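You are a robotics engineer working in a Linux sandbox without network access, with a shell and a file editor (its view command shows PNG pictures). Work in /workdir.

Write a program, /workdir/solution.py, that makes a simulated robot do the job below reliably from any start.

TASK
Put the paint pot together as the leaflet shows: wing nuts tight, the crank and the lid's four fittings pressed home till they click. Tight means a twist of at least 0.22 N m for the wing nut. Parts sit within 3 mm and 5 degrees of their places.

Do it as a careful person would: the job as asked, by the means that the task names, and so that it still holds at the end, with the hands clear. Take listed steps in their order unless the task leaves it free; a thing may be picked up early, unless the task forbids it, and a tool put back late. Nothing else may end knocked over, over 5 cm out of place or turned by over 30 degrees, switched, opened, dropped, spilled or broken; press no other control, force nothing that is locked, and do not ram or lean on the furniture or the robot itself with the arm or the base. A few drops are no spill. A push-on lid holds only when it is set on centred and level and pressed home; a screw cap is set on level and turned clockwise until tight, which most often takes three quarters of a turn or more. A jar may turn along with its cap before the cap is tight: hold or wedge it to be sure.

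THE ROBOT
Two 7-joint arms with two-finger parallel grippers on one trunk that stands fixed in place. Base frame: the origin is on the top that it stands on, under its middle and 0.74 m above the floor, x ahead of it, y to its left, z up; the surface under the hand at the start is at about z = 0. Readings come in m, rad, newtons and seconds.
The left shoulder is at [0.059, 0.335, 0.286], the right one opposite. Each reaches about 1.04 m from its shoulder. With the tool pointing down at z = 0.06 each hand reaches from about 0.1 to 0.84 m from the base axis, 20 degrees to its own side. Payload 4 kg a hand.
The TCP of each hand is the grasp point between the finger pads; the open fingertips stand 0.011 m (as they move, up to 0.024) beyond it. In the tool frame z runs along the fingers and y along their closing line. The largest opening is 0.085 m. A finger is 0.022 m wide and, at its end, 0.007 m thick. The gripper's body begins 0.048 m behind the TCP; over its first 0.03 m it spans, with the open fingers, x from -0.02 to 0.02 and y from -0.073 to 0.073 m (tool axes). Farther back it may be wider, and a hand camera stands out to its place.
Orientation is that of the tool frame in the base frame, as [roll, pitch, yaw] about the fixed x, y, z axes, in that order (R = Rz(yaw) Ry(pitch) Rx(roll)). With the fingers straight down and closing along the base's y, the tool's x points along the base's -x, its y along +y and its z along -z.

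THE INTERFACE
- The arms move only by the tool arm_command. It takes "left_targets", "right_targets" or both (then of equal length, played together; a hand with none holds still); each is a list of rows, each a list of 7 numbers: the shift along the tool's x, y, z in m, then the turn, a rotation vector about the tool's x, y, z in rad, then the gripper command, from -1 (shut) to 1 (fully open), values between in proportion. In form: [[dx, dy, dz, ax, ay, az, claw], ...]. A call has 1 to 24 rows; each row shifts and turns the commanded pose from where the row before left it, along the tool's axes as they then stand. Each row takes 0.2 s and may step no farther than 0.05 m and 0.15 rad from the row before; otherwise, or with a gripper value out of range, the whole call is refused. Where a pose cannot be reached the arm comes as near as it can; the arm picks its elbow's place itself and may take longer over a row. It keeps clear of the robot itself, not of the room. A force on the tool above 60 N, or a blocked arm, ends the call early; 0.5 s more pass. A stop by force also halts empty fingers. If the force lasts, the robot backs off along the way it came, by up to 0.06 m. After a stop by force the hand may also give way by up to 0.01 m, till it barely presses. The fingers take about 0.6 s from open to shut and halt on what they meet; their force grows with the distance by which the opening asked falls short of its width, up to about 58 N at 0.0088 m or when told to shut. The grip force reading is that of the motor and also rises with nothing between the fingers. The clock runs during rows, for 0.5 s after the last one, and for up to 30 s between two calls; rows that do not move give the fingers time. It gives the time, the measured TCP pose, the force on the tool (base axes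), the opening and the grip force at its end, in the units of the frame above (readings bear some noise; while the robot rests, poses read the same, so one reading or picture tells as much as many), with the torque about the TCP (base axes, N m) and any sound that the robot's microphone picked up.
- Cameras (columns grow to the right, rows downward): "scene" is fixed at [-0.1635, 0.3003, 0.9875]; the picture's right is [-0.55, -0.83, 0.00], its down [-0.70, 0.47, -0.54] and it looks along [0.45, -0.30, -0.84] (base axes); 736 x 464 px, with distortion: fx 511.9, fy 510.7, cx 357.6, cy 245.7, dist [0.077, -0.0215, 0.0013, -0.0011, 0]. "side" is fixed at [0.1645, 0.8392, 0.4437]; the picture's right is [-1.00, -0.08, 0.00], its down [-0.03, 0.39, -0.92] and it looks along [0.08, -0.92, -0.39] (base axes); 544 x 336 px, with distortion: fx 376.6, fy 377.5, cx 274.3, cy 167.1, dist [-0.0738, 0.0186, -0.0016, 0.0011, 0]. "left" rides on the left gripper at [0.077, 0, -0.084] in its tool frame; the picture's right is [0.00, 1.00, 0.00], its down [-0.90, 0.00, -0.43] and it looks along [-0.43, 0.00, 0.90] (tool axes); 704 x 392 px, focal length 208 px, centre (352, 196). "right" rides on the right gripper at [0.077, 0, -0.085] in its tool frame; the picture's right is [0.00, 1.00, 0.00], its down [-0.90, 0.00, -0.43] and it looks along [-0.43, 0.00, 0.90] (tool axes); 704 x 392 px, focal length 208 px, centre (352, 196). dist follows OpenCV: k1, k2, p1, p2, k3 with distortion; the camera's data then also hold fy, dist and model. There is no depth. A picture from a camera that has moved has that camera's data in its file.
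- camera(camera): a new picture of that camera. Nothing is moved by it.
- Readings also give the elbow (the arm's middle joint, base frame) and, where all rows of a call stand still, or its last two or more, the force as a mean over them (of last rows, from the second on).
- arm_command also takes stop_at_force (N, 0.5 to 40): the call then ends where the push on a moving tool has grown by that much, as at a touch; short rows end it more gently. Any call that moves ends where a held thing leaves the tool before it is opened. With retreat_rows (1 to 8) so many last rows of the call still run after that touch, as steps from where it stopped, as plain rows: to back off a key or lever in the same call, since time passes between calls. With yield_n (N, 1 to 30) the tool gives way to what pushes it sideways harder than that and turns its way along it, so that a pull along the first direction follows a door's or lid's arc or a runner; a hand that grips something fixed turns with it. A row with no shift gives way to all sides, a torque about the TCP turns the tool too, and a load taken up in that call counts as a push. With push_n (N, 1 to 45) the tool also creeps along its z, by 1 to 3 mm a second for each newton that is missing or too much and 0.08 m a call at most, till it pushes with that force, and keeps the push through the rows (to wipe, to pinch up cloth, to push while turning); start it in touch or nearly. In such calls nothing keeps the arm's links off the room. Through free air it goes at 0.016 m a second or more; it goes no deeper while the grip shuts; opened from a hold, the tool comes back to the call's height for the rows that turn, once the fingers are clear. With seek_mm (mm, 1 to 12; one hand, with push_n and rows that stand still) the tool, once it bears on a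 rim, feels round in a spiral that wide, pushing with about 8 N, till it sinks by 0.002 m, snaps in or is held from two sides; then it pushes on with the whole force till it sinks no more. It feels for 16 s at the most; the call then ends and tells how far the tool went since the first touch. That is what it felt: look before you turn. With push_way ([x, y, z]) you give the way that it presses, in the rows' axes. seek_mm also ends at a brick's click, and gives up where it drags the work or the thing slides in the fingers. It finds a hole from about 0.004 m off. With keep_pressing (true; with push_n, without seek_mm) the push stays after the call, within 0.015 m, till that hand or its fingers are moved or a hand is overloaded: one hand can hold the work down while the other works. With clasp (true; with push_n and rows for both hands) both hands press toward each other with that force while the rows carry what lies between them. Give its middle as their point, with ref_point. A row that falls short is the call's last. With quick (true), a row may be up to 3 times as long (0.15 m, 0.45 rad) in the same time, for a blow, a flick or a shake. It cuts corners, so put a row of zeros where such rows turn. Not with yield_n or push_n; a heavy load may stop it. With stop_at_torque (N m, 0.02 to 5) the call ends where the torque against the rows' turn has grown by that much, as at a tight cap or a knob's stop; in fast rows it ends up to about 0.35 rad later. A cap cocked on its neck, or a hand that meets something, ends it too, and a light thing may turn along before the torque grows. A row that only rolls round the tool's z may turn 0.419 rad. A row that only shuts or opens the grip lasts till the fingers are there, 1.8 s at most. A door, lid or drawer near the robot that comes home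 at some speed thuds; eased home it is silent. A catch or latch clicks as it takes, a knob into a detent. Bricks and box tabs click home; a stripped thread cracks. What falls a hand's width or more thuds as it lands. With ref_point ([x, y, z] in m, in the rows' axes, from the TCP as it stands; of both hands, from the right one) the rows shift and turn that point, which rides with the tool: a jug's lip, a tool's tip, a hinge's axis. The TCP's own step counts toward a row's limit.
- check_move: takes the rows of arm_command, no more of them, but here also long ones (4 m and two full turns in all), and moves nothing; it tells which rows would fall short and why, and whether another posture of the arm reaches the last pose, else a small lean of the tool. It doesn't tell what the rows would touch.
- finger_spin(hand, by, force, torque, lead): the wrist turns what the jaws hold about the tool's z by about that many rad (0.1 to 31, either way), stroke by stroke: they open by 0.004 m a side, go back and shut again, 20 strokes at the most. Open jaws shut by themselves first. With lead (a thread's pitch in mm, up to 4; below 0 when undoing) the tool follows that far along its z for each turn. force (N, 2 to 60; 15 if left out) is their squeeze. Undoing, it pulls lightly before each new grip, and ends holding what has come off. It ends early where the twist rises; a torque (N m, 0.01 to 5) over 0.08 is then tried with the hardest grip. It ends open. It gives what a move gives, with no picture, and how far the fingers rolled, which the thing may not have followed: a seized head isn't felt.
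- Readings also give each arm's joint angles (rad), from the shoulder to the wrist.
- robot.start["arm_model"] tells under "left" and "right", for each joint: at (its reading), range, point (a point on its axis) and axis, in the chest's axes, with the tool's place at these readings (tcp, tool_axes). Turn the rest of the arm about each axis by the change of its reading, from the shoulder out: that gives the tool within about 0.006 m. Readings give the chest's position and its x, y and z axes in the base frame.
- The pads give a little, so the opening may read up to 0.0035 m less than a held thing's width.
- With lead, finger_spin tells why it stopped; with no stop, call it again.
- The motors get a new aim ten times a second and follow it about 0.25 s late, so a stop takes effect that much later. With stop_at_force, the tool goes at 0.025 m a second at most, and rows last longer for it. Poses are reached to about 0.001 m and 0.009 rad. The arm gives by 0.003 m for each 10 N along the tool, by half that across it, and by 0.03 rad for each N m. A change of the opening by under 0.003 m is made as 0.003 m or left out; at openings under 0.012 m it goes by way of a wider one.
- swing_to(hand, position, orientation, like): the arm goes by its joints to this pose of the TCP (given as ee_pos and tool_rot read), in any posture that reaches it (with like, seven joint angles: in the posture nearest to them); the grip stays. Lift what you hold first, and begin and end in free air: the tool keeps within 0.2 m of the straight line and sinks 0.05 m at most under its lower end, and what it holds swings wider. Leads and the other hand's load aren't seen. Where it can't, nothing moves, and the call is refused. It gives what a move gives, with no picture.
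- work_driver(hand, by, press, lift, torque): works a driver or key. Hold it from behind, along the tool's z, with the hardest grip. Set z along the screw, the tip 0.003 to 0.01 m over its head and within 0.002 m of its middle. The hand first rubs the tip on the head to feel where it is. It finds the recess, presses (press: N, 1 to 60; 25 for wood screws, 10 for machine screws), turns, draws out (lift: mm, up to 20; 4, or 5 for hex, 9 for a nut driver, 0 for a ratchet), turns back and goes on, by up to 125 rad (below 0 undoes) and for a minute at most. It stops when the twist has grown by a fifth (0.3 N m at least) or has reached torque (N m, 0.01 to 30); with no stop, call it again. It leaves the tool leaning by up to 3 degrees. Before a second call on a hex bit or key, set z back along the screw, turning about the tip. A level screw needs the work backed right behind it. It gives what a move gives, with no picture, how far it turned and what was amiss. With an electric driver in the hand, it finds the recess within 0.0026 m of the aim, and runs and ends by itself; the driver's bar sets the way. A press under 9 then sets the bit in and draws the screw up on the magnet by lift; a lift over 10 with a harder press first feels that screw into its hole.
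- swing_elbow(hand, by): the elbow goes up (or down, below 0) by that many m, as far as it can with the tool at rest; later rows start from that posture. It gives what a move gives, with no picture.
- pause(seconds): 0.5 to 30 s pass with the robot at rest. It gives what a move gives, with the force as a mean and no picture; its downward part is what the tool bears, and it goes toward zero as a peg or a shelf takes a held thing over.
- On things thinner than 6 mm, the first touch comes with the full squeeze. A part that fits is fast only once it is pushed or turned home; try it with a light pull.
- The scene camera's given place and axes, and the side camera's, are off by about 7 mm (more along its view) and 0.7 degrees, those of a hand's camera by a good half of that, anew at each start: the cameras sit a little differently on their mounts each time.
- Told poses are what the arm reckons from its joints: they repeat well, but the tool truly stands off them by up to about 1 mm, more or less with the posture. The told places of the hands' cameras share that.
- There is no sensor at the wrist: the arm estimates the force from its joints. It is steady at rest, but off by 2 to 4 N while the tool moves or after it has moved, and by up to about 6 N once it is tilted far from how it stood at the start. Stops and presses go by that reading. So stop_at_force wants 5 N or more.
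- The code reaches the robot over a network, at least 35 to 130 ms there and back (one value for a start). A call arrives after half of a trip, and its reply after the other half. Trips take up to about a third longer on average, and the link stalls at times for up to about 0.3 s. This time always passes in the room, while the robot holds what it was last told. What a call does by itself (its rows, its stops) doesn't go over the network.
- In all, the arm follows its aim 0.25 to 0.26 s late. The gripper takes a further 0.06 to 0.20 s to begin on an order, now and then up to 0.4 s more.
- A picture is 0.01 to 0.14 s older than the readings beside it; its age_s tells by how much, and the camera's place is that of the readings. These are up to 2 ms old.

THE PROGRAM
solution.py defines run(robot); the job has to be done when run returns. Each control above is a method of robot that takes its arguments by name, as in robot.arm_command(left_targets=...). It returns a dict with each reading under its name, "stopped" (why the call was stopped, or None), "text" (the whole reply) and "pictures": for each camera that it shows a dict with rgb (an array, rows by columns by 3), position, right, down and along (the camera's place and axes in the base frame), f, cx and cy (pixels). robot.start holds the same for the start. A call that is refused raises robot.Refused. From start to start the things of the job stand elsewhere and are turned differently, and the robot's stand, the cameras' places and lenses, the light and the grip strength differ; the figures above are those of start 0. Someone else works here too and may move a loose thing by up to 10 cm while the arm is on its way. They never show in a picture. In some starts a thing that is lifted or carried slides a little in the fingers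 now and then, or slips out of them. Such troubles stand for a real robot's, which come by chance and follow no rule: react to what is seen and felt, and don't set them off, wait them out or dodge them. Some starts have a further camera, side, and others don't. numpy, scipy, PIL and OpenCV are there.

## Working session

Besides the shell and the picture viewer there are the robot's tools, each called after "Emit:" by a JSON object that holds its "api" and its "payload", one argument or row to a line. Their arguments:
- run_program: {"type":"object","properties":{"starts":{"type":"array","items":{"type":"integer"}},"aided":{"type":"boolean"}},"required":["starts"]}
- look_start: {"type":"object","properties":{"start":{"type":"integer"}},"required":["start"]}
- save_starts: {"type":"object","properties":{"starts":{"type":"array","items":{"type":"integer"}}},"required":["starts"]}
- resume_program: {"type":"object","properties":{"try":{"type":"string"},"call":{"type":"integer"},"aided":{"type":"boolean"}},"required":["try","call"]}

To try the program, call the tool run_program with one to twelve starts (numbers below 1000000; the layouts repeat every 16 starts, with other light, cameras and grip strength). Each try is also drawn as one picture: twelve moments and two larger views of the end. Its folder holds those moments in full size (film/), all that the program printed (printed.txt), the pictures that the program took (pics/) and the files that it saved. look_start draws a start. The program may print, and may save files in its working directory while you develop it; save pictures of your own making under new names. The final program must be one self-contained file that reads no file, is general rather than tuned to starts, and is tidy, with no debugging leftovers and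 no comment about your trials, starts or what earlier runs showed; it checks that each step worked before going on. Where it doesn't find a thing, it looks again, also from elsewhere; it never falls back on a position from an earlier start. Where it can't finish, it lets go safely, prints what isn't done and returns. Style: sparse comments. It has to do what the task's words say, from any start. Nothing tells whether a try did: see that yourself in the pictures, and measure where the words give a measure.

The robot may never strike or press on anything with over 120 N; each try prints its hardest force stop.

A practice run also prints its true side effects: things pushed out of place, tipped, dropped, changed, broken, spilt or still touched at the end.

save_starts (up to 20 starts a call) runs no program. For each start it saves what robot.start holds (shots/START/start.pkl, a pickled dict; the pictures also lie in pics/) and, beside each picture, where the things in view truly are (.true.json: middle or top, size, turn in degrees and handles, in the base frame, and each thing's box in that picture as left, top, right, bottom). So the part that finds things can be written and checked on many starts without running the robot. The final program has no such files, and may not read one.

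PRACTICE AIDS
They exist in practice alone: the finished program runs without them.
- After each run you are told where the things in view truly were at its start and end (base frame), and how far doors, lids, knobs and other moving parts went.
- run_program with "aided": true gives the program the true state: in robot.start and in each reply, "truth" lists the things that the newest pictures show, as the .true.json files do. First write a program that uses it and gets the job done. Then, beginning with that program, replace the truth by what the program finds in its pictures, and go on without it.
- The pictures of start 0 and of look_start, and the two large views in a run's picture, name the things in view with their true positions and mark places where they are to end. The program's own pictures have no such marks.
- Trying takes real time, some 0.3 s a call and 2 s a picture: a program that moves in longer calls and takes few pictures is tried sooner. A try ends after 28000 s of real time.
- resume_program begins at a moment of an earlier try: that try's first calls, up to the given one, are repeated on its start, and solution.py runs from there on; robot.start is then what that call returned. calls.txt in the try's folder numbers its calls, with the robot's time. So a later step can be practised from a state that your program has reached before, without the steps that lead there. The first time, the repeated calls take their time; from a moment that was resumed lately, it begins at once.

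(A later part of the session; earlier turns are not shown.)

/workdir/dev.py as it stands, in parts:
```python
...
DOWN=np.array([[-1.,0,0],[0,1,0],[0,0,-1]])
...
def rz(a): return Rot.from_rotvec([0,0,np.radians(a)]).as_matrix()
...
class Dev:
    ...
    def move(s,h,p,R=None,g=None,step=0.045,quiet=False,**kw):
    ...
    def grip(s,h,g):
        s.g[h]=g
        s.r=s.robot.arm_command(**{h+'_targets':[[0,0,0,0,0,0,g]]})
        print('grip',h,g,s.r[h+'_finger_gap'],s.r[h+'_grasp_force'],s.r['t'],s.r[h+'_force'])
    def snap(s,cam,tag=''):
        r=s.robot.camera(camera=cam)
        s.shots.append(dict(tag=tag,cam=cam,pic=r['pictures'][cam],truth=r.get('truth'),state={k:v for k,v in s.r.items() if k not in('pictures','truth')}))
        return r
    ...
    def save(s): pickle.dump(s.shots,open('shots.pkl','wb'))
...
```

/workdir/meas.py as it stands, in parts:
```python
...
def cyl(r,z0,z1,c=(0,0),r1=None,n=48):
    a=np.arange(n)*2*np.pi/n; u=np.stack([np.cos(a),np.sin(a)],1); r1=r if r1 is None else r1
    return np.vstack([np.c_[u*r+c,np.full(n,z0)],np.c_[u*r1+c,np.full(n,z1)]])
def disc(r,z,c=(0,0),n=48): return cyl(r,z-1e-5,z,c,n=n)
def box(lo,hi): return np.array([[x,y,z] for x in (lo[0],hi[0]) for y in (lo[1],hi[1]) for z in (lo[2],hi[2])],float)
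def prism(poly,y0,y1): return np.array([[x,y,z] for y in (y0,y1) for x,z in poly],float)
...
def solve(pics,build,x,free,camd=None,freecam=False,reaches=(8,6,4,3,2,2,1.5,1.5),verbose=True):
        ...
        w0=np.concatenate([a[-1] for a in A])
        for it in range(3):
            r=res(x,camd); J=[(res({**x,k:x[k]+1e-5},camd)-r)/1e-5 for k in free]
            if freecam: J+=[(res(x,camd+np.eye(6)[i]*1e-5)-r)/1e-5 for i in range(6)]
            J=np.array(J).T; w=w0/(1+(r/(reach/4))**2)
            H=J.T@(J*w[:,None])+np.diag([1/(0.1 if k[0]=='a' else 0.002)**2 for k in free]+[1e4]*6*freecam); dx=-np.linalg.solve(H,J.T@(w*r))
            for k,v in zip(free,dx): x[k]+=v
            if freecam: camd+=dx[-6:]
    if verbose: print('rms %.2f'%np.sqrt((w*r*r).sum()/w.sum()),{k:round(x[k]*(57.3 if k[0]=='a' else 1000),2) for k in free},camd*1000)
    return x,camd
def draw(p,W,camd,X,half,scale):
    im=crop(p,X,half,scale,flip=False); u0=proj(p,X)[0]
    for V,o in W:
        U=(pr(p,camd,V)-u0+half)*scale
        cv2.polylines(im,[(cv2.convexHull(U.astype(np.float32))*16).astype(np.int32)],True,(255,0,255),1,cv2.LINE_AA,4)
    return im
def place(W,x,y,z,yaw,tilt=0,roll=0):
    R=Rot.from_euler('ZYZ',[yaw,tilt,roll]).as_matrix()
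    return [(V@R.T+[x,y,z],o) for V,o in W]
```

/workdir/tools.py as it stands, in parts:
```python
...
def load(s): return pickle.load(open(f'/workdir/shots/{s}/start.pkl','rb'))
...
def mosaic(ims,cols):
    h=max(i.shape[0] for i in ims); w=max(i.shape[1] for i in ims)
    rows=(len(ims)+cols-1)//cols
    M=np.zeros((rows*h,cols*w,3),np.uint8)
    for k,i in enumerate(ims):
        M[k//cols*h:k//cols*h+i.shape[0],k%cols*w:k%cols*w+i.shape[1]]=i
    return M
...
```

View /workdir/tmp/a.png

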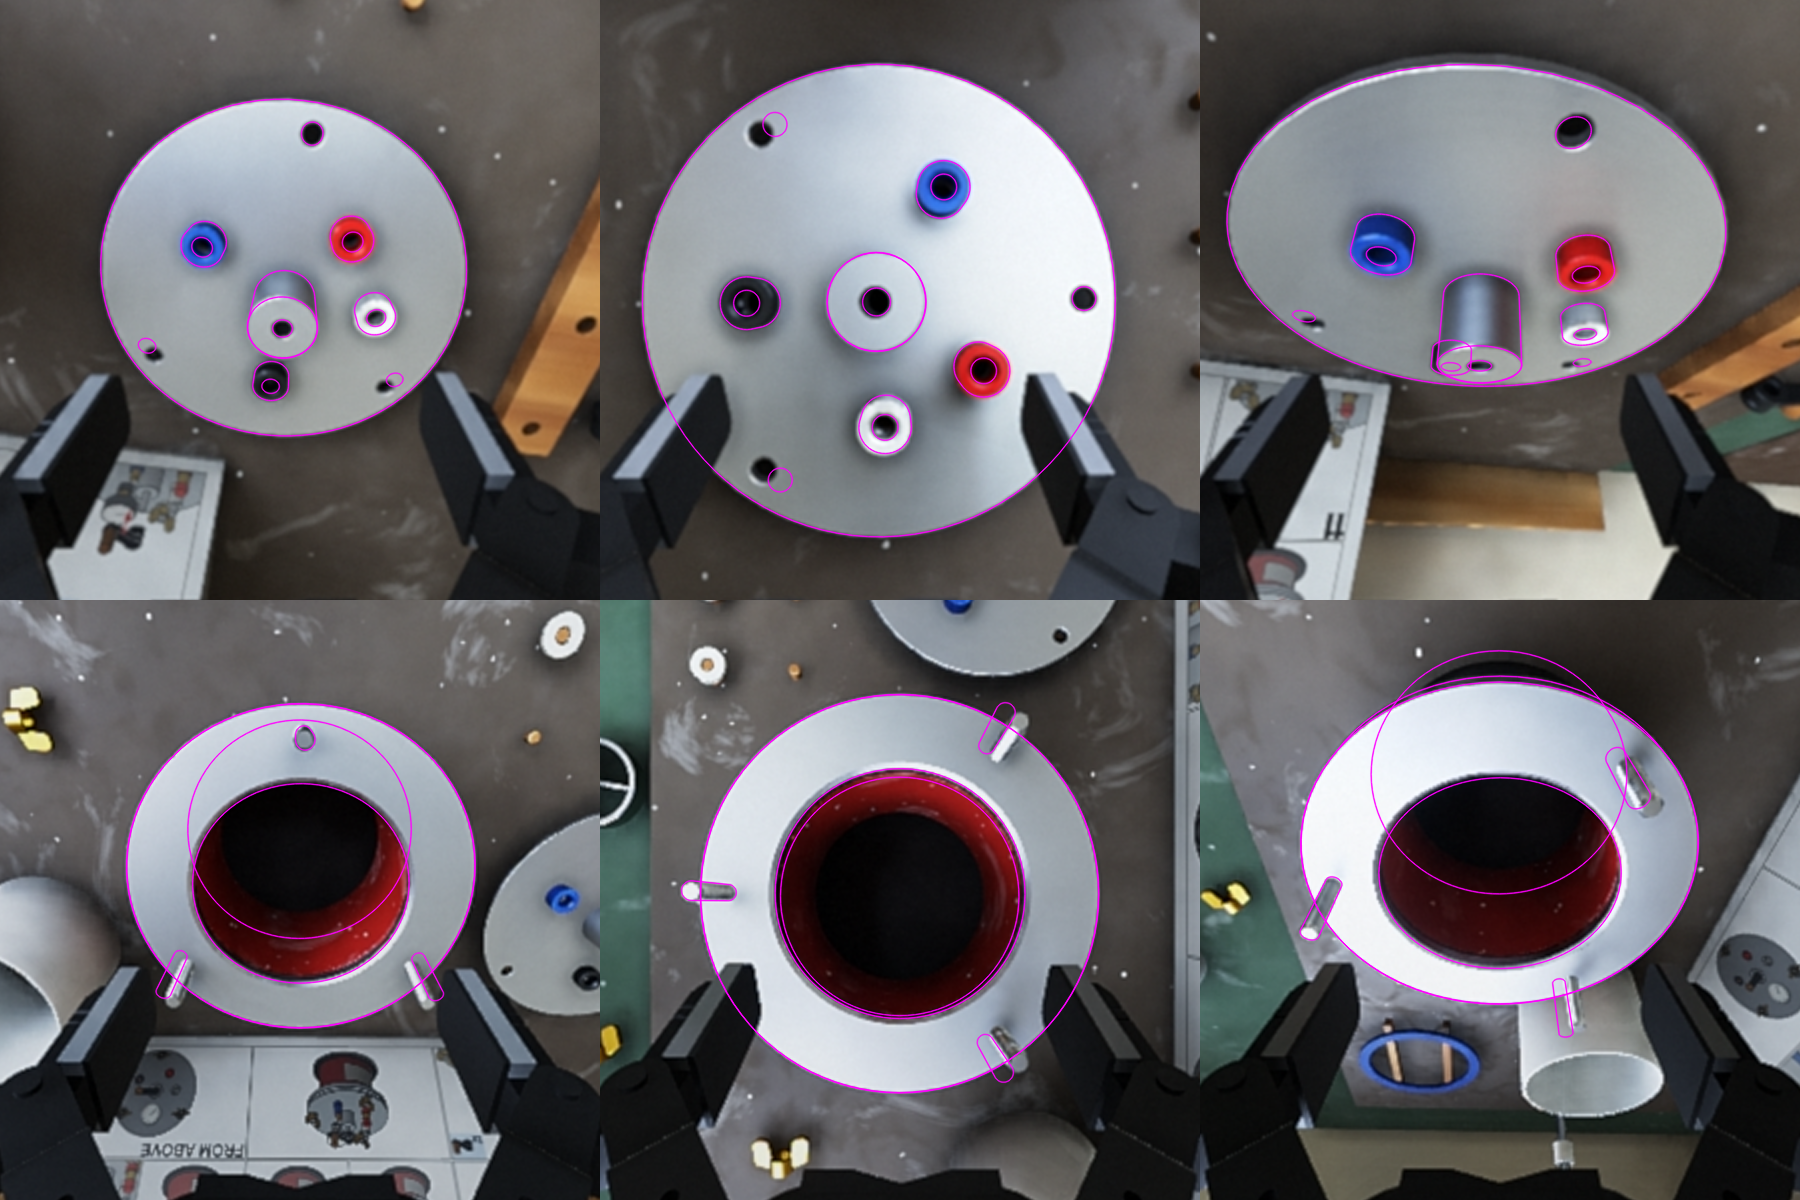

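```bash
cd /workdir; sed -i "s/{k:round(x\[k\]\*(57.3 if k\[0\]=='a' else 1000),2) for k in free}/' '.join(f'{k}={x[k]*(57.3 if k[0]==\"a\" else 1000):.2f}' for k in free)/" meas.py; cat > m1.py <<'E'
from meas import *
S=pickle.load(open('runs/006_start0/shots.pkl','rb'))
cl,cr=pickle.load(open('tmp/cam0.pkl','rb'))
def pol(r,a): return (r*np.cos(a),r*np.sin(a))
def lid(x):
    W=[(disc(x['R'],0,n=96),1),(disc(x['rb'],x['hb']),0),(cyl(x['rb'],0,x['hb']),2),(disc(x['rc'],x['hb']),0)]
    for a in (np.pi,x['a1'],-x['a1']): W.append((disc(x['rh'],0,pol(x['Rh'],a)),0))
    for k in 'kwrb':
        c=(x[k+'x'],x[k+'y']); W+=[(cyl(x['rp'],0,x['hp'],c),1),(disc(x['ri'],x['hp'],c),0)]
    return place(W,x['x'],x['y'],x['z'],x['a'])
x=dict(x=.43,y=.085,z=.029,a=0,a1=.96,R=.088,t=.008,rb=.015,hb=.029,rc=.0045,rh=.0045,Rh=.076,rp=.0093,hp=.009,ri=.0046,kx=.046,ky=0,wx=0,wy=.044,rx=-.036,ry=.025,bx=-.023,by=-.04)
pics=[s['pic'] for s in S[:7]]
x,cl=solve(pics,lid,x,[k for k in x if k not in 't'],cl,freecam=True,reaches=(6,4,3,2,2,1.5,1.5,1.5,1.5))
x['R']=.088
x,cl=solve(pics,lid,x,[k for k in x if k not in ('t','R')],cl,freecam=True,reaches=(6,4,3,2,2,1.5,1.5,1.5,1.5))
def pot(x):
    W=[(disc(x['R'],0,n=96),0),(disc(x['ri'],0,n=96),0),(cyl(x['R'],-x['t'],0,n=96),2)]
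    for a in (np.pi,x['a1'],-x['a1']): W.append((cyl(x['rs'],0,x['hs'],pol(x['Rh'],a)),1))
    return place(W,x['x'],x['y'],x['z'],x['a'])
y=dict(x=.37,y=-.145,z=.112,a=0,a1=.96,R=.088,ri=.058,t=.008,rs=.004,hs=.032,Rh=.076)
pics=[s['pic'] for s in S[7:14]]
y,cr=solve(pics,pot,y,['x','y','z','a','a1','R','ri','rs','hs','Rh'],cr,freecam=True,reaches=(3,2,2,1.5,1.5,1.5))
pickle.dump((cl,cr),open('tmp/cam0.pkl','wb'))
ims=[]
def liner(x): return place([(disc(x['R'],x['h'],n=96),0),(disc(x['r1'],x['h1']),0),(disc(x['r2'],x['h2']),0)],x['x'],x['y'],0.012,0)
pics=[s['pic'] for s in S[18:21]]
l,_=solve(pics,liner,dict(x=.453,y=-.272,R=.055,h=.097,r1=.037,h1=.008,r2=.031,h2=.003),['x','y','R','r1','r2','h1'],cr,reaches=(3,2,2,1.5))
ims+=[draw(pics[0],liner(l),cr,(.453,-.272,.03),75,3)]
def tube(x): return place([(cyl(x['r0'],.03,x['z1']),1),(cyl(x['r1'],x['z1'],x['z2']),1),(cyl(x['r2'],x['z2'],x['z3']),1),(box((-x['b'],-x['b'],0),(x['b'],x['b'],x['hb'])),1)],x['x'],x['y'],0.012,0)
pics=[s['pic'] for s in S[21:23]]
t=dict(x=.455,y=-.485,r0=.0045,z1=.09,r1=.009,z2=.108,r2=.005,z3=.12,b=.017,hb=.04)
t,_=solve(pics,tube,t,list(t),cr,reaches=(5,4,3,2,2,1.5))
ims+=[draw(pics[0],tube(t),cr,(.455,-.485,.08),75,3)]
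def stir(x): return place([(cyl(x['r0'],.03,x['z3']),1),(disc(x['R'],x['h']),0),(disc(x['Ri'],x['h']),0)],x['x'],x['y'],0,0)
pics=[s['pic'] for s in S[14:18]+S[7:14]]
t=dict(x=.161,y=-.068,r0=.004,z3=.153,R=.03,Ri=.026,h=.014)
t,_=solve(pics[:4],stir,t,list(t),cr,reaches=(2,2,1.5))
ims+=[draw(pics[0],stir(t),cr,(.161,-.068,.08),75,3)]
S=pickle.load(open('runs/004_start0/shots.pkl','rb'))
def stack(n):
    def f(x):
        z=[0]+[x[f'z{i}'] for i in range(n)]
        return place([(cyl(x[f'r{i}'],z[i]-z[-1]/2,z[i+1]-z[-1]/2),1) for i in range(n)],x['x'],x['y'],x['z'],x['a'],x['at'])
    return f
def multi(pics,f,x,key,vals,X):
    best=None
    x,_=solve(pics,f,x,['x','y','a'],cl,reaches=(6,5,4),verbose=False)
    x,_=solve(pics,f,x,[k for k in x],cl,reaches=(4,3,3,2,2,1.5))
    ims.append(draw(pics[0],f(x),cl,X,45,5)); ims.append(draw(pics[-1],f(x),cl,X,45,5)); return x
multi([s['pic'] for s in S[4:8]],stack(3),dict(x=.365,y=.355,z=.009,a=np.radians(-12),at=np.pi/2,r0=.0045,z0=.012,r1=.009,z1=.031,r2=.004,z2=.042),0,0,(.365,.355,.009))
multi([s['pic'] for s in S[11:14]],stack(3),dict(x=.227,y=.278,z=.02,a=np.radians(-40),at=np.radians(86),r0=.0045,z0=.012,r1=.007,z1=.028,r2=.0085,z2=.038),0,0,(.227,.278,.02))
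def nut(x):
    P=[(x['x0'],x['z0']),(x['x1'],x['z1']),(x['x2'],x['z2']),(x['x3'],x['z3']),(x['x4'],x['z3']),(x['x5'],x['z5'])]
    W=[(cyl(x['r'],0,x['h']),1)]+[(prism([(s*a,b) for a,b in P],-x['t'],x['t']),1) for s in (1,-1)]
    return place([(V-[0,0,.011],o) for V,o in W],x['x'],x['y'],x['z'],x['a'],x['at'],x['ar'])
multi([s['pic'] for s in S[14:17]],nut,dict(x=.168,y=.13,z=.008,a=np.radians(124),at=np.pi/2,ar=np.pi/2,r=.008,h=.009,t=.0015,x0=.0075,z0=.002,x1=.0165,z1=.007,x2=.0185,z2=.019,x3=.016,z3=.022,x4=.011,x5=.007,z5=.012),0,0,(.168,.13,.008))
def crank(x):
    W=[(cyl(x['r'],0,x['h']),1),(box((0,-x['w'],x['z0']),(x['L'],x['w'],x['z1'])),1),(cyl(x['rk'],x['z1'],x['z2'],(x['xk'],0)),1)]
    return place([(V-[.017,0,.0215],o) for V,o in W],x['x'],x['y'],x['z'],x['a'],x['at'],x['ar'])
multi([s['pic'] for s in S[0:4]],crank,dict(x=.485,y=.308,z=.021,a=np.radians(20),at=np.pi/2,ar=np.pi/2,r=.01,h=.019,w=.006,z0=.012,z1=.019,L=.043,rk=.008,z2=.042,xk=.036),0,0,(.485,.308,.021))
def gauge(x): return place([(cyl(x['r'],x['z0'],x['z1']),1),(disc(x['rd'],x['z1']),0)],x['x'],x['y'],0,0)
g=dict(x=.183,y=.186,r=.02,z0=.024,z1=.04,rd=.018)
g,_=solve([s['pic'] for s in S[8:11]+S[14:17]],gauge,g,list(g),cl,reaches=(3,2,2,1.5))
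ims+=[draw(S[16]['pic'],gauge(g),cl,(.183,.186,.02),45,5)]
cv2.imwrite('tmp/a.png',mosaic(ims,4))
E
python3 m1.py
```

```text
rms 0.27 x=429.84 y=85.15 z=28.21 a=0.28 a1=55.05 R=88.92 rb=15.00 hb=30.17 rc=4.23 rh=4.52 Rh=76.88 rp=9.27 hp=9.50 ri=4.55 kx=46.75 ky=0.22 wx=-1.65 wy=44.69 rx=-36.74 ry=25.07 bx=-23.18 by=-40.22 [ 6.6459 -0.076  -3.0465 -0.2101  6.9911  2.4445]
rms 0.27 x=429.84 y=85.17 z=28.27 a=0.27 a1=55.07 rb=14.84 hb=29.85 rc=4.20 rh=4.47 Rh=76.09 rp=9.19 hp=9.37 ri=4.49 kx=46.28 ky=0.21 wx=-1.65 wy=44.22 rx=-36.38 ry=24.80 bx=-22.95 by=-39.81 [ 6.5962 -0.0697 -1.2621 -0.2986  6.9539  2.5145]
rms 0.25 x=370.22 y=-144.35 z=111.81 a=-0.24 a1=55.08 R=88.25 ri=57.94 rs=3.67 hs=31.28 Rh=76.36 [-0.2603  2.9681 -5.1953  3.3192  2.8553 -1.5696]
rms 0.29 x=453.60 y=-270.63 R=55.12 r1=36.30 r2=32.71 h1=10.27 [-0.2603  2.9681 -5.1953  3.3192  2.8553 -1.5696]
rms 0.24 x=455.61 y=-484.12 r0=4.35 z1=90.01 r1=9.22 z2=107.86 r2=5.24 z3=119.04 b=18.56 hb=48.61 [-0.2603  2.9681 -5.1953  3.3192  2.8553 -1.5696]
rms 0.18 x=160.97 y=-67.42 r0=4.01 z3=150.47 R=30.30 Ri=26.84 h=11.20 [-0.2603  2.9681 -5.1953  3.3192  2.8553 -1.5696]
rms 0.35 x=364.27 y=354.01 z=11.62 a=-28.58 at=91.21 r0=1.72 z0=10.67 r1=9.05 z1=28.03 r2=4.70 z2=39.38 [ 6.5962 -0.0697 -1.2621 -0.2986  6.9539  2.5145]
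rms 0.23 x=227.22 y=278.24 z=21.39 a=-50.75 at=83.42 r0=3.98 z0=11.83 r1=6.49 z1=24.72 r2=6.66 z2=35.69 [ 6.5962 -0.0697 -1.2621 -0.2986  6.9539  2.5145]
rms 0.26 x=167.04 y=130.63 z=10.90 a=125.40 at=91.10 ar=89.48 r=5.90 h=9.92 t=0.08 x0=6.60 z0=2.08 x1=17.04 z1=5.89 x2=18.68 z2=17.96 x3=16.22 z3=21.03 x4=8.69 x5=6.25 z5=12.04 [ 6.5962 -0.0697 -1.2621 -0.2986  6.9539  2.5145]
rms 0.29 x=485.45 y=308.37 z=22.25 a=19.64 at=89.93 ar=85.96 r=9.64 h=18.36 w=6.34 z0=11.93 z1=18.15 L=42.48 rk=8.15 z2=39.59 xk=35.89 [ 6.5962 -0.0697 -1.2621 -0.2986  6.9539  2.5145]
rms 0.27 x=182.55 y=186.58 r=18.38 z0=22.76 z1=41.51 rd=18.41 [ 6.5962 -0.0697 -1.2621 -0.2986  6.9539  2.5145]
```

View /workdir/tmp/a.png

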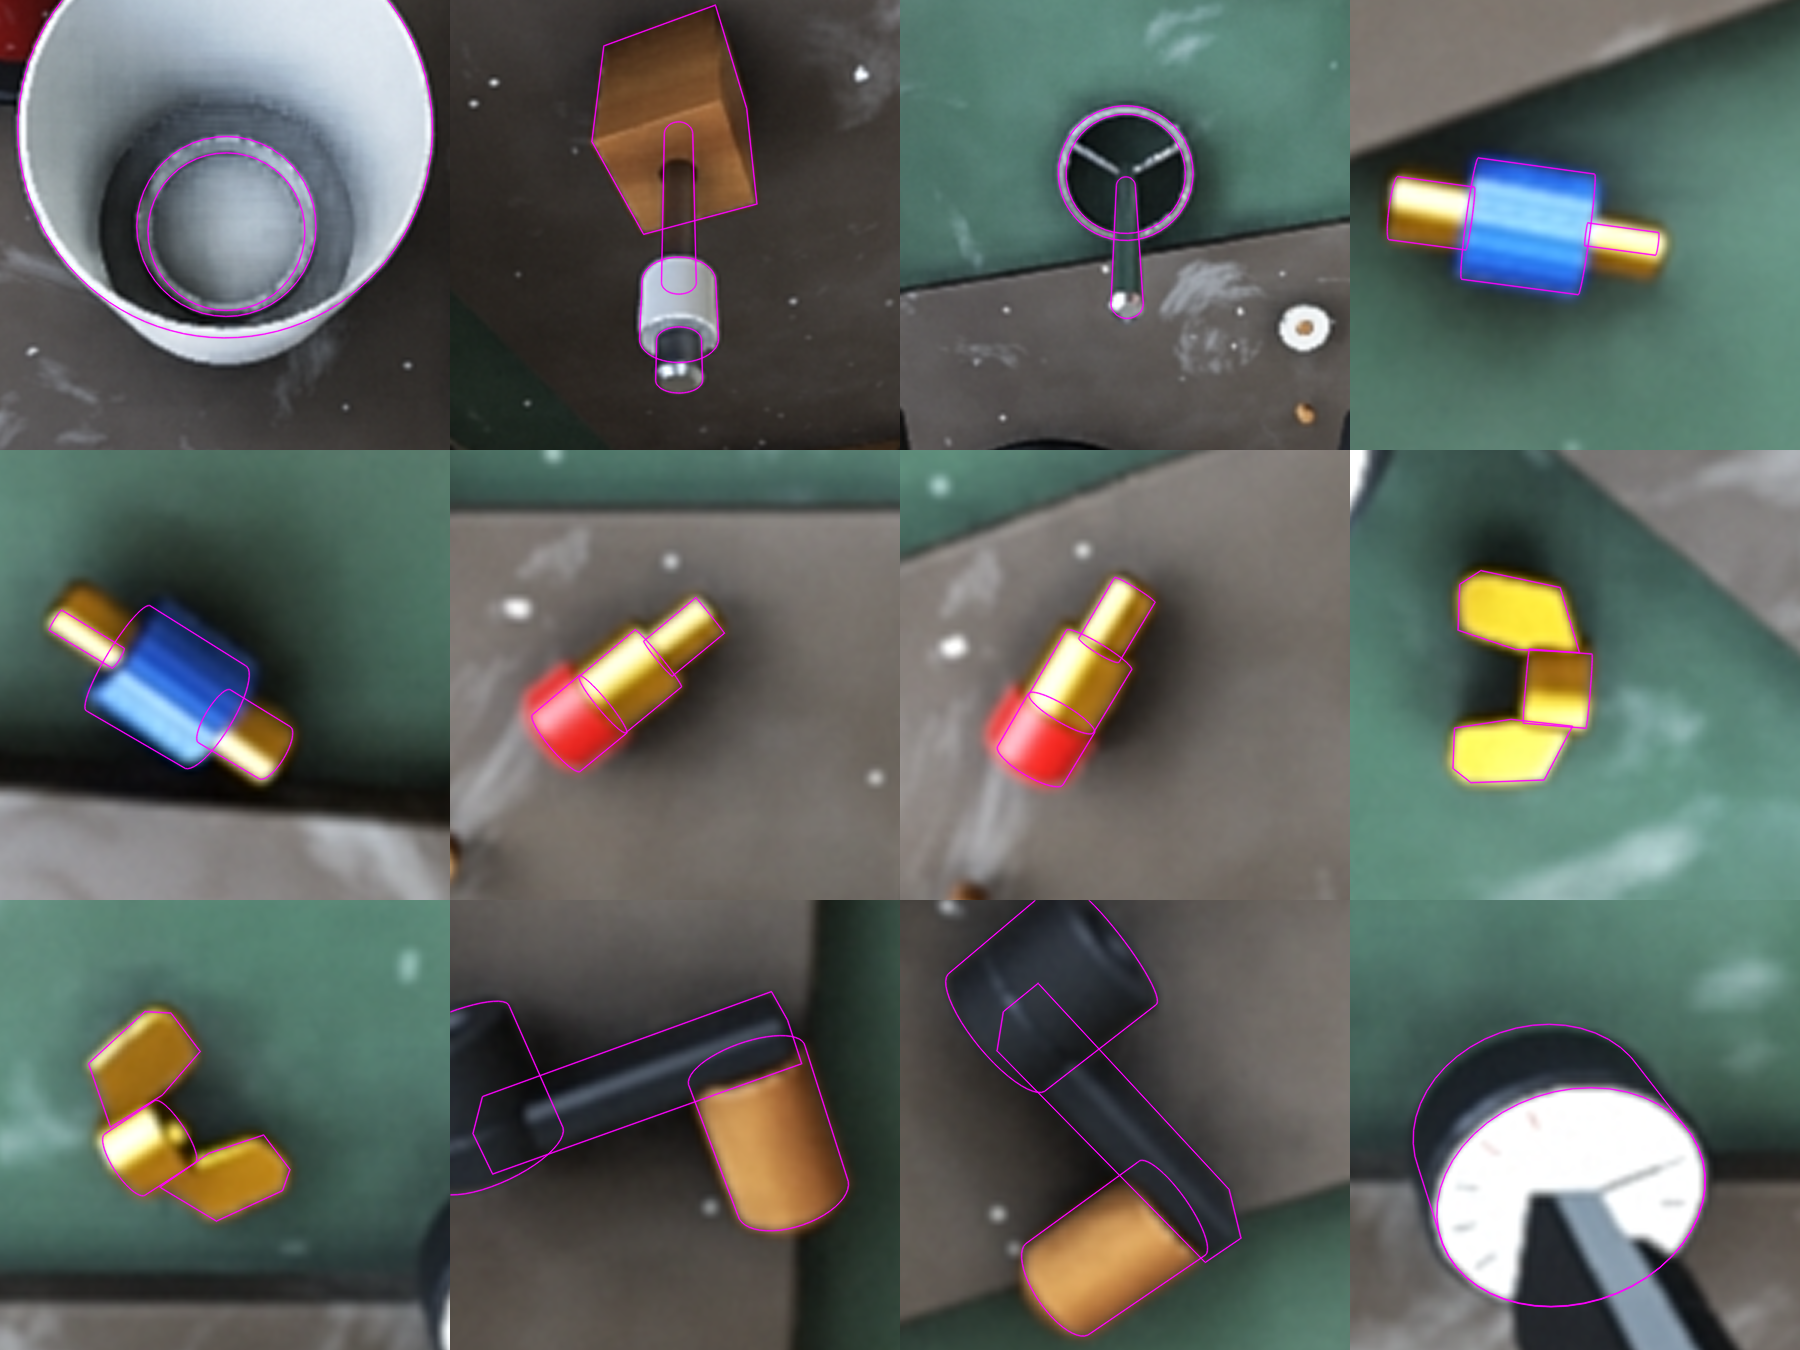

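```bash
cd /workdir
cat >> dev.py <<'E'
def G(w): return float(np.clip(2*w/0.0853-1,-1,1))
def tip(g): return 0.011+np.sqrt(0.0575**2-(g/2-0.0057)**2)-0.044
def tell(s,*names,cam='scene'):
    r=s.snap(cam)
    for t in r['truth']:
        if t['name'] in names: print('   TRUE',t['name'],t['centre'],t['yaw'],t['tilt'],t['foot_top_z'])
    return [t for t in r['truth'] if t['name'] in names]
def call(s,name,show=True,**kw):
    s.r=getattr(s.robot,name)(**kw)
    if show:
        h=kw.get('hand') or ('left' if 'left_targets' in kw else 'right')
        extra=[l for l in s.r['text'].split('\n') if not l.startswith(('left','right','chest','t:'))]
        print(name,s.r['t'],np.array(s.r[h+'_ee_pos']),'F',s.r[h+'_force'],'T',s.r[h+'_torque'],'gap',s.r[h+'_finger_gap'],'yaw %.1f'%np.degrees(s.r[h+'_tool_rot'][2]),extra)
    return s.r
Dev.tell=tell; Dev.call=call
E
cat > solution.py <<'E'
import sys,time; sys.path.insert(0,'/workdir')
from dev import *
def run(robot):
    d=Dev(robot); t0=time.time(); P=np.array([0.37,-0.145,0]); Z=np.array([0,0,1.]); h='right'
    d.move(h,(0.42,-0.35,0.25),DOWN,g=G(0.024))
    for i in range(3):
        c=np.array(d.tell('pot liner',cam=h)[0]['centre'])*[1,1,0]
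        off=np.array([0,-0.054,0])
        d.move(h,c+off+Z*0.16)
        c2=np.array(d.tell('pot liner',cam=h)[0]['centre'])*[1,1,0]
        if np.linalg.norm(c-c2)<0.002: break
    d.move(h,c+off+Z*0.124,step=0.015); d.grip(h,-1)
    d.move(h,c+off+Z*0.28); d.tell('pot liner')
    d.move(h,P+off+Z*0.28); d.move(h,P+off+Z*0.24); d.tell('pot liner'); d.snap(h)
    d.move(h,P+off+Z*0.135,step=0.01,stop_at_force=7); d.tell('pot liner')
    d.grip(h,G(0.012)); d.move(h,P+off+Z*0.24); d.tell('pot liner','paint pot'); d.snap(h)
    c=np.array(d.tell('paint stirrer')[0]['centre'])*[1,1,0]
    R=rz(-30)@DOWN
    d.move(h,c+Z*0.24,R,g=G(0.035)); d.move(h,c+Z*0.15,R); d.grip(h,-1)
    d.move(h,c+Z*0.31,R); d.tell('paint stirrer'); d.move(h,P+Z*0.31,R); d.move(h,P+Z*0.19,R); d.snap(h)
    d.move(h,P+Z*0.155,R,step=0.005,stop_at_force=7); d.grip(h,G(0.03)); d.move(h,P+Z*0.24,R); d.tell('paint stirrer','pot liner','paint pot'); d.snap(h)
    c=np.array(d.tell('lid gasket')[0]['centre'])*[1,1,0]; off=np.array([0,0.061,0])
    d.move(h,c+off+Z*0.24,DOWN); d.move(h,c+off+Z*0.042,DOWN); d.snap(h); d.grip(h,-1)
    d.move(h,c+off+Z*0.23,DOWN); d.tell('lid gasket'); d.move(h,P+off+Z*0.23,DOWN); d.move(h,P+off+Z*0.145,DOWN); d.snap(h)
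    d.move(h,P+off+Z*0.13,DOWN,step=0.003,stop_at_force=7); d.grip(h,G(0.024)); d.move(h,P+off+Z*0.24); d.tell('lid gasket','paint stirrer'); d.snap(h)
    d.move(h,(0.35,-0.42,0.28),DOWN)
    h='left'; R=rz(40)@DOWN
    c=np.array(d.tell('pot lid')[0]['centre'])*[1,1,0]
    d.move(h,c+Z*0.2,R,g=G(0.045)); d.move(h,c+Z*0.063,R); d.grip(h,-1)
    d.move(h,c+Z*0.23,R); d.tell('pot lid'); d.move(h,P+Z*0.23,R); d.snap(h); d.snap('right')
    d.move(h,P+Z*0.15,R,step=0.005,stop_at_force=8); d.tell('pot lid')
    print('real',time.time()-t0,d.r['t'])
    d.save()
E
```

```text
(no output)
```

Emit:
{"api": "run_program", "payload": {
  "starts": [0],
  "aided": true
}}

```text
start 0: the program ran to its end; ended at 64 s after 59 calls; force stops 0; side effects: pot lid is still touched; picture: runs/007_start0/film.png
truly, at the start (base frame, m): pot liner middle [0.455, -0.345, 0.061], turned -90.0 degrees; paint stirrer middle [0.161, -0.068, 0.077], turned -130.0 degrees; lid gasket middle [0.3, -0.475, 0.025], turned -90.0 degrees; pot lid middle [0.43, 0.085, 0.04], turned -90.0 degrees; nylon washer middle [0.245, 0.005, 0.023], turned -90.0 degrees; nylon washer middle [0.245, 0.06, 0.023], turned -90.0 degrees; nylon washer middle [0.245, 0.115, 0.023], turned -90.0 degrees; wing nut middle [0.292, -0.316, 0.02], turned -177.0 degrees; wing nut middle [0.161, -0.249, 0.008], turned -161.0 degrees; wing nut middle [0.168, 0.13, 0.008], turned -146.0 degrees; pressure gauge middle [0.183, 0.186, 0.02], turned -109.0 degrees; relief valve middle [0.227, 0.278, 0.02], turned 128.0 degrees; air coupler middle [0.365, 0.355, 0.009], turned 57.0 degrees; pickup tube middle [0.455, -0.485, 0.072], turned -90.0 degrees; stirrer crank middle [0.485, 0.308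, 0.021], turned 110.0 degrees; paint pot middle [0.37, -0.145, 0.078], turned -90.0 degrees
truly, at the end (base frame, m): pot liner middle [0.37, -0.146, 0.069], turned -90.0 degrees; paint stirrer middle [0.37, -0.145, 0.101], turned -134.0 degrees; lid gasket middle [0.37, -0.145, 0.115], turned -92.0 degrees; pot lid middle [0.371, -0.144, 0.136], turned -90.0 degrees; nylon washer middle [0.245, 0.005, 0.023], turned -90.0 degrees; nylon washer middle [0.245, 0.06, 0.023], turned -90.0 degrees; nylon washer middle [0.245, 0.115, 0.023], turned -90.0 degrees; wing nut middle [0.29, -0.316, 0.02], turned -177.0 degrees; wing nut middle [0.161, -0.249, 0.008], turned -161.0 degrees; wing nut middle [0.168, 0.13, 0.008], turned -146.0 degrees; pressure gauge middle [0.183, 0.186, 0.02], turned -109.0 degrees; relief valve middle [0.225, 0.276, 0.02], turned -156.0 degrees; air coupler middle [0.365, 0.355, 0.009], turned 57.0 degrees; pickup tube middle [0.455, -0.485, 0.072], turned -90.0 degrees; stirrer crank middle [0.485, 0.308, 0.021], turned 110.0 degrees; paint pot middle [0.37, -0.145, 0.078], turned -90.0 degrees
 -134.0 0 [0.024, 0.178]
   TRUE paint pot [0.37, -0.145, 0.078] -90.0 0 [0.012, 0.144]
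   TRUE lid gasket [0.3, -0.475, 0.025] -90.0 0 [0.022, 0.028]
right at [ 0.3001 -0.4137  0.2396] err [ 0.1  0.3 -0.4] [0.44 0.   0.09] None 36.0 F [1.3, 1.0, 0.4] gap 0.0296
right at [ 0.2986 -0.4147  0.0422] err [-1.4 -0.7  0.2] [-0.09  0.4   0.09] None 37.5 F [1.2, -0.1, 0.3] gap 0.0296
grip right -1 0.012 57.6 38.7 [1.4, -0.3, -0.2]
right at [ 0.3009 -0.4134  0.2302] err [0.9 0.6 0.2] [-0.21  0.29  0.03] None 40.4 F [1.0, 0.0, -1.0] gap 0.012
   TRUE lid gasket [0.301, -0.475, 0.213] -91.0 0 [0.209, 0.216]
right at [ 0.3703 -0.0837  0.2296] err [ 0.3  0.3 -0.4] [ 0.03 -0.11 -0.21] None 42.6 F [0.7, 0.4, 0.9] gap 0.012
right at [ 0.3702 -0.0844  0.1455] err [ 0.2 -0.4  0.5] [ 0.09 -0.11 -0.09] None 43.8 F [-0.7, -0.3, 1.0] gap 0.012
right at [ 0.3705 -0.0847  0.1413] err [ 0.5 -0.7 11.3] [ 0.09 -0.11 -0.09] stopped in row 4 (right hand): the force on the tool changed by as much as was asked; the commanded pose now lies on the row's line, as far along as the tool got 45.2 F [1.2, -1.4, 2.7] gap 0.012
grip right -0.4372801875732708 0.0244 0.0 46.1 [0.9, -0.5, 2.8]
right at [ 0.37   -0.0831  0.2402] err [0.  0.9 0.2] [-0.18  0.11  0.47] None 47.5 F [1.3, -1.1, -0.3] gap 0.0244
   TRUE paint stirrer [0.37, -0.145, 0.101] -134.0 0 [0.024, 0.178]
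   TRUE lid gasket [0.37, -0.145, 0.115] -92.0 0 [0.112, 0.118]
right at [ 0.3481 -0.4205  0.2799] err [-1.9 -0.5 -0.1] [ 0.21 -0.17 -0.15] None 49.9 F [0.8, 0.5, -1.0] gap 0.0244
   TRUE pot lid [0.43, 0.085, 0.04] -90.0 0 [0.022, 0.058]
left at [0.4305 0.0861 0.2009] err [0.5 1.1 0.9] [-0.08 -0.22 -0.32] None 52.3 F [-0.9, 1.6, -1.5] gap 0.0452
left at [0.4285 0.0843 0.0624] err [-1.5 -0.7 -0.6] [0.25 0.21 0.2 ] None 53.7 F [-0.2, 1.0, -1.6] gap 0.0452
grip left -1 0.03 57.2 56.1 [-1.9, 1.6, -1.2]
left at [0.4299 0.0853 0.2297] err [-0.1  0.3 -0.3] [0.08 0.22 0.2 ] None 57.4 F [0.4, 0.9, -6.4] gap 0.03
   TRUE pot lid [0.431, 0.086, 0.207] -90.0 0 [0.189, 0.225]
left at [ 0.3701 -0.1451  0.2301] err [ 0.1 -0.1  0.1] [-0.34  0.09 -0.09] None 59.4 F [0.6, 1.8, -3.8] gap 0.03
left at [ 0.3697 -0.1453  0.1583] err [-0.3 -0.3  8.3] [ 0.   -0.15  0.08] stopped in row 17 (left hand): the force on the tool changed by as much as was asked; the commanded pose now lies on the row's line, as far along as the tool got 63.6 F [-1.3, 1.4, -2.9] gap 0.03
   TRUE pot lid [0.371, -0.144, 0.136] -90.0 0 [0.118, 0.154]
real 141.22093415260315 63.6
```

```bash
cd /workdir; head -48 $(ls -d runs/* | tail -1)/printed.txt | sed 's/stopped in row/S/; s/the commanded pose is now the measured one//' | cut -c1-210; tail -3 $(ls -d runs/* | tail -1)/calls.txt
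```

```text
right at [ 0.4204 -0.35    0.2503] err [0.4 0.  0.3] [-0.03 -0.    0.09] None 2.4 F [0.9, 0.4, -0.2] gap 0.0236
   TRUE pot liner [0.455, -0.345, 0.061] -90.0 0 [0.012, 0.109]
right at [ 0.4544 -0.3992  0.1597] err [-0.6 -0.2 -0.3] [-0.    0.11 -0.  ] None 3.6 F [1.0, 0.0, 0.4] gap 0.0236
   TRUE pot liner [0.455, -0.345, 0.061] -90.0 0 [0.012, 0.109]
right at [ 0.4548 -0.3988  0.1237] err [-0.2  0.2 -0.3] [-0.06 -0.11  0.  ] None 4.9 F [0.9, -0.2, 0.8] gap 0.0236
grip right -1 0.004 54.1 6.0 [1.0, -0.4, 0.9]
right at [ 0.4544 -0.3992  0.2804] err [-0.6 -0.2  0.4] [-0.11 -0.    0.  ] None 7.3 F [1.5, -0.7, -0.2] gap 0.004
   TRUE pot liner [0.454, -0.347, 0.217] -90.0 0 [0.168, 0.266]
right at [ 0.3719 -0.1992  0.2803] err [ 1.9 -0.2  0.3] [ 0.3   0.   -0.13] None 9.7 F [0.9, -0.3, -0.5] gap 0.004
right at [ 0.3698 -0.199   0.2402] err [-0.2 -0.   0.2] [0. 0. 0.] None 11.2 F [0.8, -2.0, 0.6] gap 0.004
   TRUE pot liner [0.37, -0.146, 0.177] -90.0 0 [0.128, 0.226]
right at [ 0.3696 -0.1989  0.1362] err [-0.4  0.1  1.2] [-0.06 -0.11 -0.  ] None 16.3 F [1.3, -0.1, 4.9] gap 0.004
   TRUE pot liner [0.37, -0.146, 0.073] -90.0 0 [0.024, 0.122]
grip right -0.7186400937866354 0.012 0.0 17.9 [1.5, 1.5, 1.2]
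right at [ 0.3696 -0.1991  0.238 ] err [-0.4 -0.1 -2. ] [ 0.06 -0.11  0.  ] None 19.1 F [0.0, -0.4, -0.1] gap 0.012
   TRUE pot liner [0.37, -0.146, 0.069] -90.0 0 [0.02, 0.117]
   TRUE paint pot [0.37, -0.145, 0.078] -90.0 0 [0.012, 0.144]
   TRUE paint stirrer [0.161, -0.068, 0.077] -130.0 0 [0.0, 0.154]
right at [ 0.161  -0.068   0.2407] err [0.  0.  0.7] [-0.24  0.    0.17] None 21.1 F [1.7, -0.5, 1.2] gap 0.0348
right at [ 0.1613 -0.0679  0.15  ] err [0.3 0.1 0. ] [-0.02  0.14 -0.11] None 22.3 F [0.8, 0.1, 1.7] gap 0.0348
grip right -1 0.008 57.9 23.4 [1.0, -0.4, 1.1]
right at [ 0.1607 -0.0683  0.3104] err [-0.3 -0.3  0.4] [ 0.08  0.09 -0.11] None 24.8 F [1.5, -0.5, -0.3] gap 0.008
   TRUE paint stirrer [0.16, -0.068, 0.237] -130.0 0 [0.16, 0.314]
right at [ 0.3696 -0.1439  0.3103] err [-0.4  1.1  0.3] [-0.03 -0.12  0.  ] None 27.2 F [0.2, -1.3, -1.6] gap 0.0076
right at [ 0.3711 -0.1452  0.1891] err [ 1.1 -0.2 -0.9] [-0.03 -0.12  0.  ] None 29.1 F [-0.3, 0.7, -0.1] gap 0.0076
right at [ 0.3706 -0.145   0.1778] err [ 0.6  0.  22.8] [-0.03 -0.12  0.  ] S 4 (right hand): the force on the tool changed by as much as was asked; the commanded pose now lies on the row's line, as far along a
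grip right -0.29660023446658856 0.0296 0.0 31.5 [1.6, 0.7, 0.5]
right at [ 0.37   -0.1459  0.2402] err [ 0.  -0.9  0.2] [-0.01 -0.19  0.  ] None 32.5 F [0.3, -0.1, -2.5] gap 0.0296
   TRUE pot liner [0.37, -0.146, 0.069] -90.0 0 [0.02, 0.117]
   TRUE paint stirrer [0.37, -0.145, 0.101] -134.0 0 [0.024, 0.178]
   TRUE paint pot [0.37, -0.145, 0.078] -90.0 0 [0.012, 0.144]
   TRUE lid gasket [0.3, -0.475, 0.025] -90.0 0 [0.022, 0.028]
right at [ 0.3001 -0.4137  0.2396] err [ 0.1  0.3 -0.4] [0.44 0.   0.09] None 36.0 F [1.3, 1.0, 0.4] gap 0.0296
right at [ 0.2986 -0.4147  0.0422] err [-1.4 -0.7  0.2] [-0.09  0.4   0.09] None 37.5 F [1.2, -0.1, 0.3] gap 0.0296
grip right -1 0.012 57.6 38.7 [1.4, -0.3, -0.2]
right at [ 0.3009 -0.4134  0.2302] err [0.9 0.6 0.2] [-0.21  0.29  0.03] None 40.4 F [1.0, 0.0, -1.0] gap 0.012
   TRUE lid gasket [0.301, -0.475, 0.213] -91.0 0 [0.209, 0.216]
right at [ 0.3703 -0.0837  0.2296] err [ 0.3  0.3 -0.4] [ 0.03 -0.11 -0.21] None 42.6 F [0.7, 0.4, 0.9] gap 0.012
right at [ 0.3702 -0.0844  0.1455] err [ 0.2 -0.4  0.5] [ 0.09 -0.11 -0.09] None 43.8 F [-0.7, -0.3, 1.0] gap 0.012
right at [ 0.3705 -0.0847  0.1413] err [ 0.5 -0.7 11.3] [ 0.09 -0.11 -0.09] S 4 (right hand): the force on the tool changed by as much as was asked; the commanded pose now lies on the row's line, as far along a
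grip right -0.4372801875732708 0.0244 0.0 46.1 [0.9, -0.5, 2.8]
right at [ 0.37   -0.0831  0.2402] err [0.  0.9 0.2] [-0.18  0.11  0.47] None 47.5 F [1.3, -1.1, -0.3] gap 0.0244
   TRUE paint stirrer [0.37, -0.145, 0.101] -134.0 0 [0.024, 0.178]
   TRUE lid gasket [0.37, -0.145, 0.115] -92.0 0 [0.112, 0.118]
right at [ 0.3481 -0.4205  0.2799] err [-1.9 -0.5 -0.1] [ 0.21 -0.17 -0.15] None 49.9 F [0.8, 0.5, -1.0] gap 0.0244
   TRUE pot lid [0.43, 0.085, 0.04] -90.0 0 [0.022, 0.058]
left at [0.4305 0.0861 0.2009] err [0.5 1.1 0.9] [-0.08 -0.22 -0.32] None 52.3 F [-0.9, 1.6, -1.5] gap 0.0452
left at [0.4285 0.0843 0.0624] err [-1.5 -0.7 -0.6] [0.25 0.21 0.2 ] None 53.7 F [-0.2, 1.0, -1.6] gap 0.0452
57 59.5 s camera
58 63.6 s arm_command
59 63.6 s camera
```

```bash
cd /workdir
cat > solution.py <<'E'
import sys,time; sys.path.insert(0,'/workdir')
from dev import *
def run(robot):
    d=Dev(robot); t0=time.time(); P=np.array([0.37,-0.145,0]); Z=np.array([0,0,1.]); h='left'
    d.g['right']=G(0.024)
    def fine(h,p,R=None,**kw):
        d.move(h,p,R,quiet=True,**kw); d.move(h,p,R,quiet=True)
    d.grip(h,G(0.045)); R=rz(40)@DOWN; d.move(h,P+Z*0.22,R,quiet=True)
    studs=[P+0.076*np.array([np.cos(a),np.sin(a),0]) for a in np.radians([180,55,-55])]
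    for k,(y,err) in enumerate(((0.005,(0,0)),(0.06,(0.0008,0)),(0.115,(0.0,0.0015)))):
        c=np.array([0.245,y,0]); R=rz(90 if k==0 else 40)@DOWN
        d.move(h,c+Z*0.2,R,g=G(0.034),quiet=True); fine(h,c+Z*(0.0195+tip(0.022)),R); d.grip(h,-1)
        d.move(h,c+Z*0.2,R,quiet=True); s=studs[k]+[err[0],err[1],0]; d.move(h,s+Z*0.21,R,quiet=True); fine(h,s+Z*(0.147+tip(0.022)),R); d.snap(h,'washer')
        d.move(h,s+Z*(0.126+tip(0.022)),R,step=0.003,stop_at_force=6); d.grip(h,G(0.03)); d.move(h,s+Z*0.21,R,quiet=True)
    d.tell('nylon washer','pot lid')
    print('real',time.time()-t0,d.r['t'])
    d.save()
E
```

```text
(no output)
```

Emit:
{"api": "resume_program", "payload": {
  "try": "007_start0",
  "call": 59,
  "aided": true
}}

```text
start 0: the program ran to its end; ended at 112 s after 39 calls; force stops 0; side effects: none; picture: runs/008_start0/film.png
truly, at the start (base frame, m): pot liner middle [0.455, -0.345, 0.061], turned -90.0 degrees; paint stirrer middle [0.161, -0.068, 0.077], turned -130.0 degrees; lid gasket middle [0.3, -0.475, 0.025], turned -90.0 degrees; pot lid middle [0.43, 0.085, 0.04], turned -90.0 degrees; nylon washer middle [0.245, 0.005, 0.023], turned -90.0 degrees; nylon washer middle [0.245, 0.06, 0.023], turned -90.0 degrees; nylon washer middle [0.245, 0.115, 0.023], turned -90.0 degrees; wing nut middle [0.292, -0.316, 0.02], turned -177.0 degrees; wing nut middle [0.161, -0.249, 0.008], turned -161.0 degrees; wing nut middle [0.168, 0.13, 0.008], turned -146.0 degrees; pressure gauge middle [0.183, 0.186, 0.02], turned -109.0 degrees; relief valve middle [0.227, 0.278, 0.02], turned 128.0 degrees; air coupler middle [0.365, 0.355, 0.009], turned 57.0 degrees; pickup tube middle [0.455, -0.485, 0.072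], turned -90.0 degrees; stirrer crank middle [0.485, 0.308, 0.021], turned 110.0 degrees; paint pot middle [0.37, -0.145, 0.078], turned -90.0 degrees
truly, at the end (base frame, m): pot liner middle [0.37, -0.146, 0.069], turned -90.0 degrees; paint stirrer middle [0.37, -0.145, 0.101], turned -134.0 degrees; lid gasket middle [0.37, -0.145, 0.115], turned -92.0 degrees; pot lid middle [0.371, -0.144, 0.136], turned -90.0 degrees; nylon washer middle [0.294, -0.144, 0.126], turned -90.0 degrees; nylon washer middle [0.414, -0.083, 0.126], turned -91.0 degrees; nylon washer middle [0.414, -0.207, 0.126], turned -92.0 degrees; wing nut middle [0.29, -0.316, 0.02], turned -177.0 degrees; wing nut middle [0.161, -0.249, 0.008], turned -161.0 degrees; wing nut middle [0.168, 0.13, 0.008], turned -146.0 degrees; pressure gauge middle [0.183, 0.186, 0.02], turned -109.0 degrees; relief valve middle [0.225, 0.276, 0.02], turned -156.0 degrees; air coupler middle [0.365, 0.355, 0.009], turned 57.0 degrees; pickup tube middle [0.455, -0.485, 0.072], turned -90.0 degrees; stirrer crank middle [0.485, 0.308, 0.021], turned 110.0 degrees; paint pot middle [0.37, -0.145, 0.078], turned -90.0 degrees
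grip left 0.055099648300117154 0.0452 0.0 64.6 [-1.1, 2.0, -1.1]
grip left -1 0.0208 58.6 70.8 [0.1, 2.2, 1.0]
left at [ 0.2941 -0.1445  0.1505] err [0.1 0.5 0.2] [-0.11  0.02 -0.13] None 77.4 F [-0.4, 1.9, 0.9] gap 0.0208
grip left -0.29660023446658856 0.0296 0.0 78.3 [-0.8, 1.7, 0.4]
grip left -1 0.022 58.2 84.3 [0.2, 2.9, -2.4]
left at [ 0.4145 -0.0826  0.1501] err [ 0.1  0.1 -0.2] [ 0.07  0.06 -0.09] None 91.5 F [-0.6, 2.9, 0.3] gap 0.022
grip left -0.29660023446658856 0.0304 0.0 92.4 [-0.7, 3.1, 0.3]
grip left -1 0.022 57.5 100.6 [-0.3, 3.8, -1.6]
left at [ 0.4137 -0.2063  0.1507] err [ 0.1 -0.5  0.4] [-0.07 -0.06 -0.03] None 109.0 F [0.3, 1.4, -1.0] gap 0.022
grip left -0.29660023446658856 0.0304 0.2 110.0 [0.2, 1.5, -1.0]
   TRUE pot lid [0.371, -0.144, 0.136] -90.0 0 [0.118, 0.154]
   TRUE nylon washer [0.294, -0.144, 0.126] -90.0 0 [0.124, 0.128]
   TRUE nylon washer [0.414, -0.083, 0.126] -91.0 0 [0.124, 0.128]
   TRUE nylon washer [0.414, -0.207, 0.126] -92.0 0 [0.124, 0.128]
real 77.4885721206665 111.7
```

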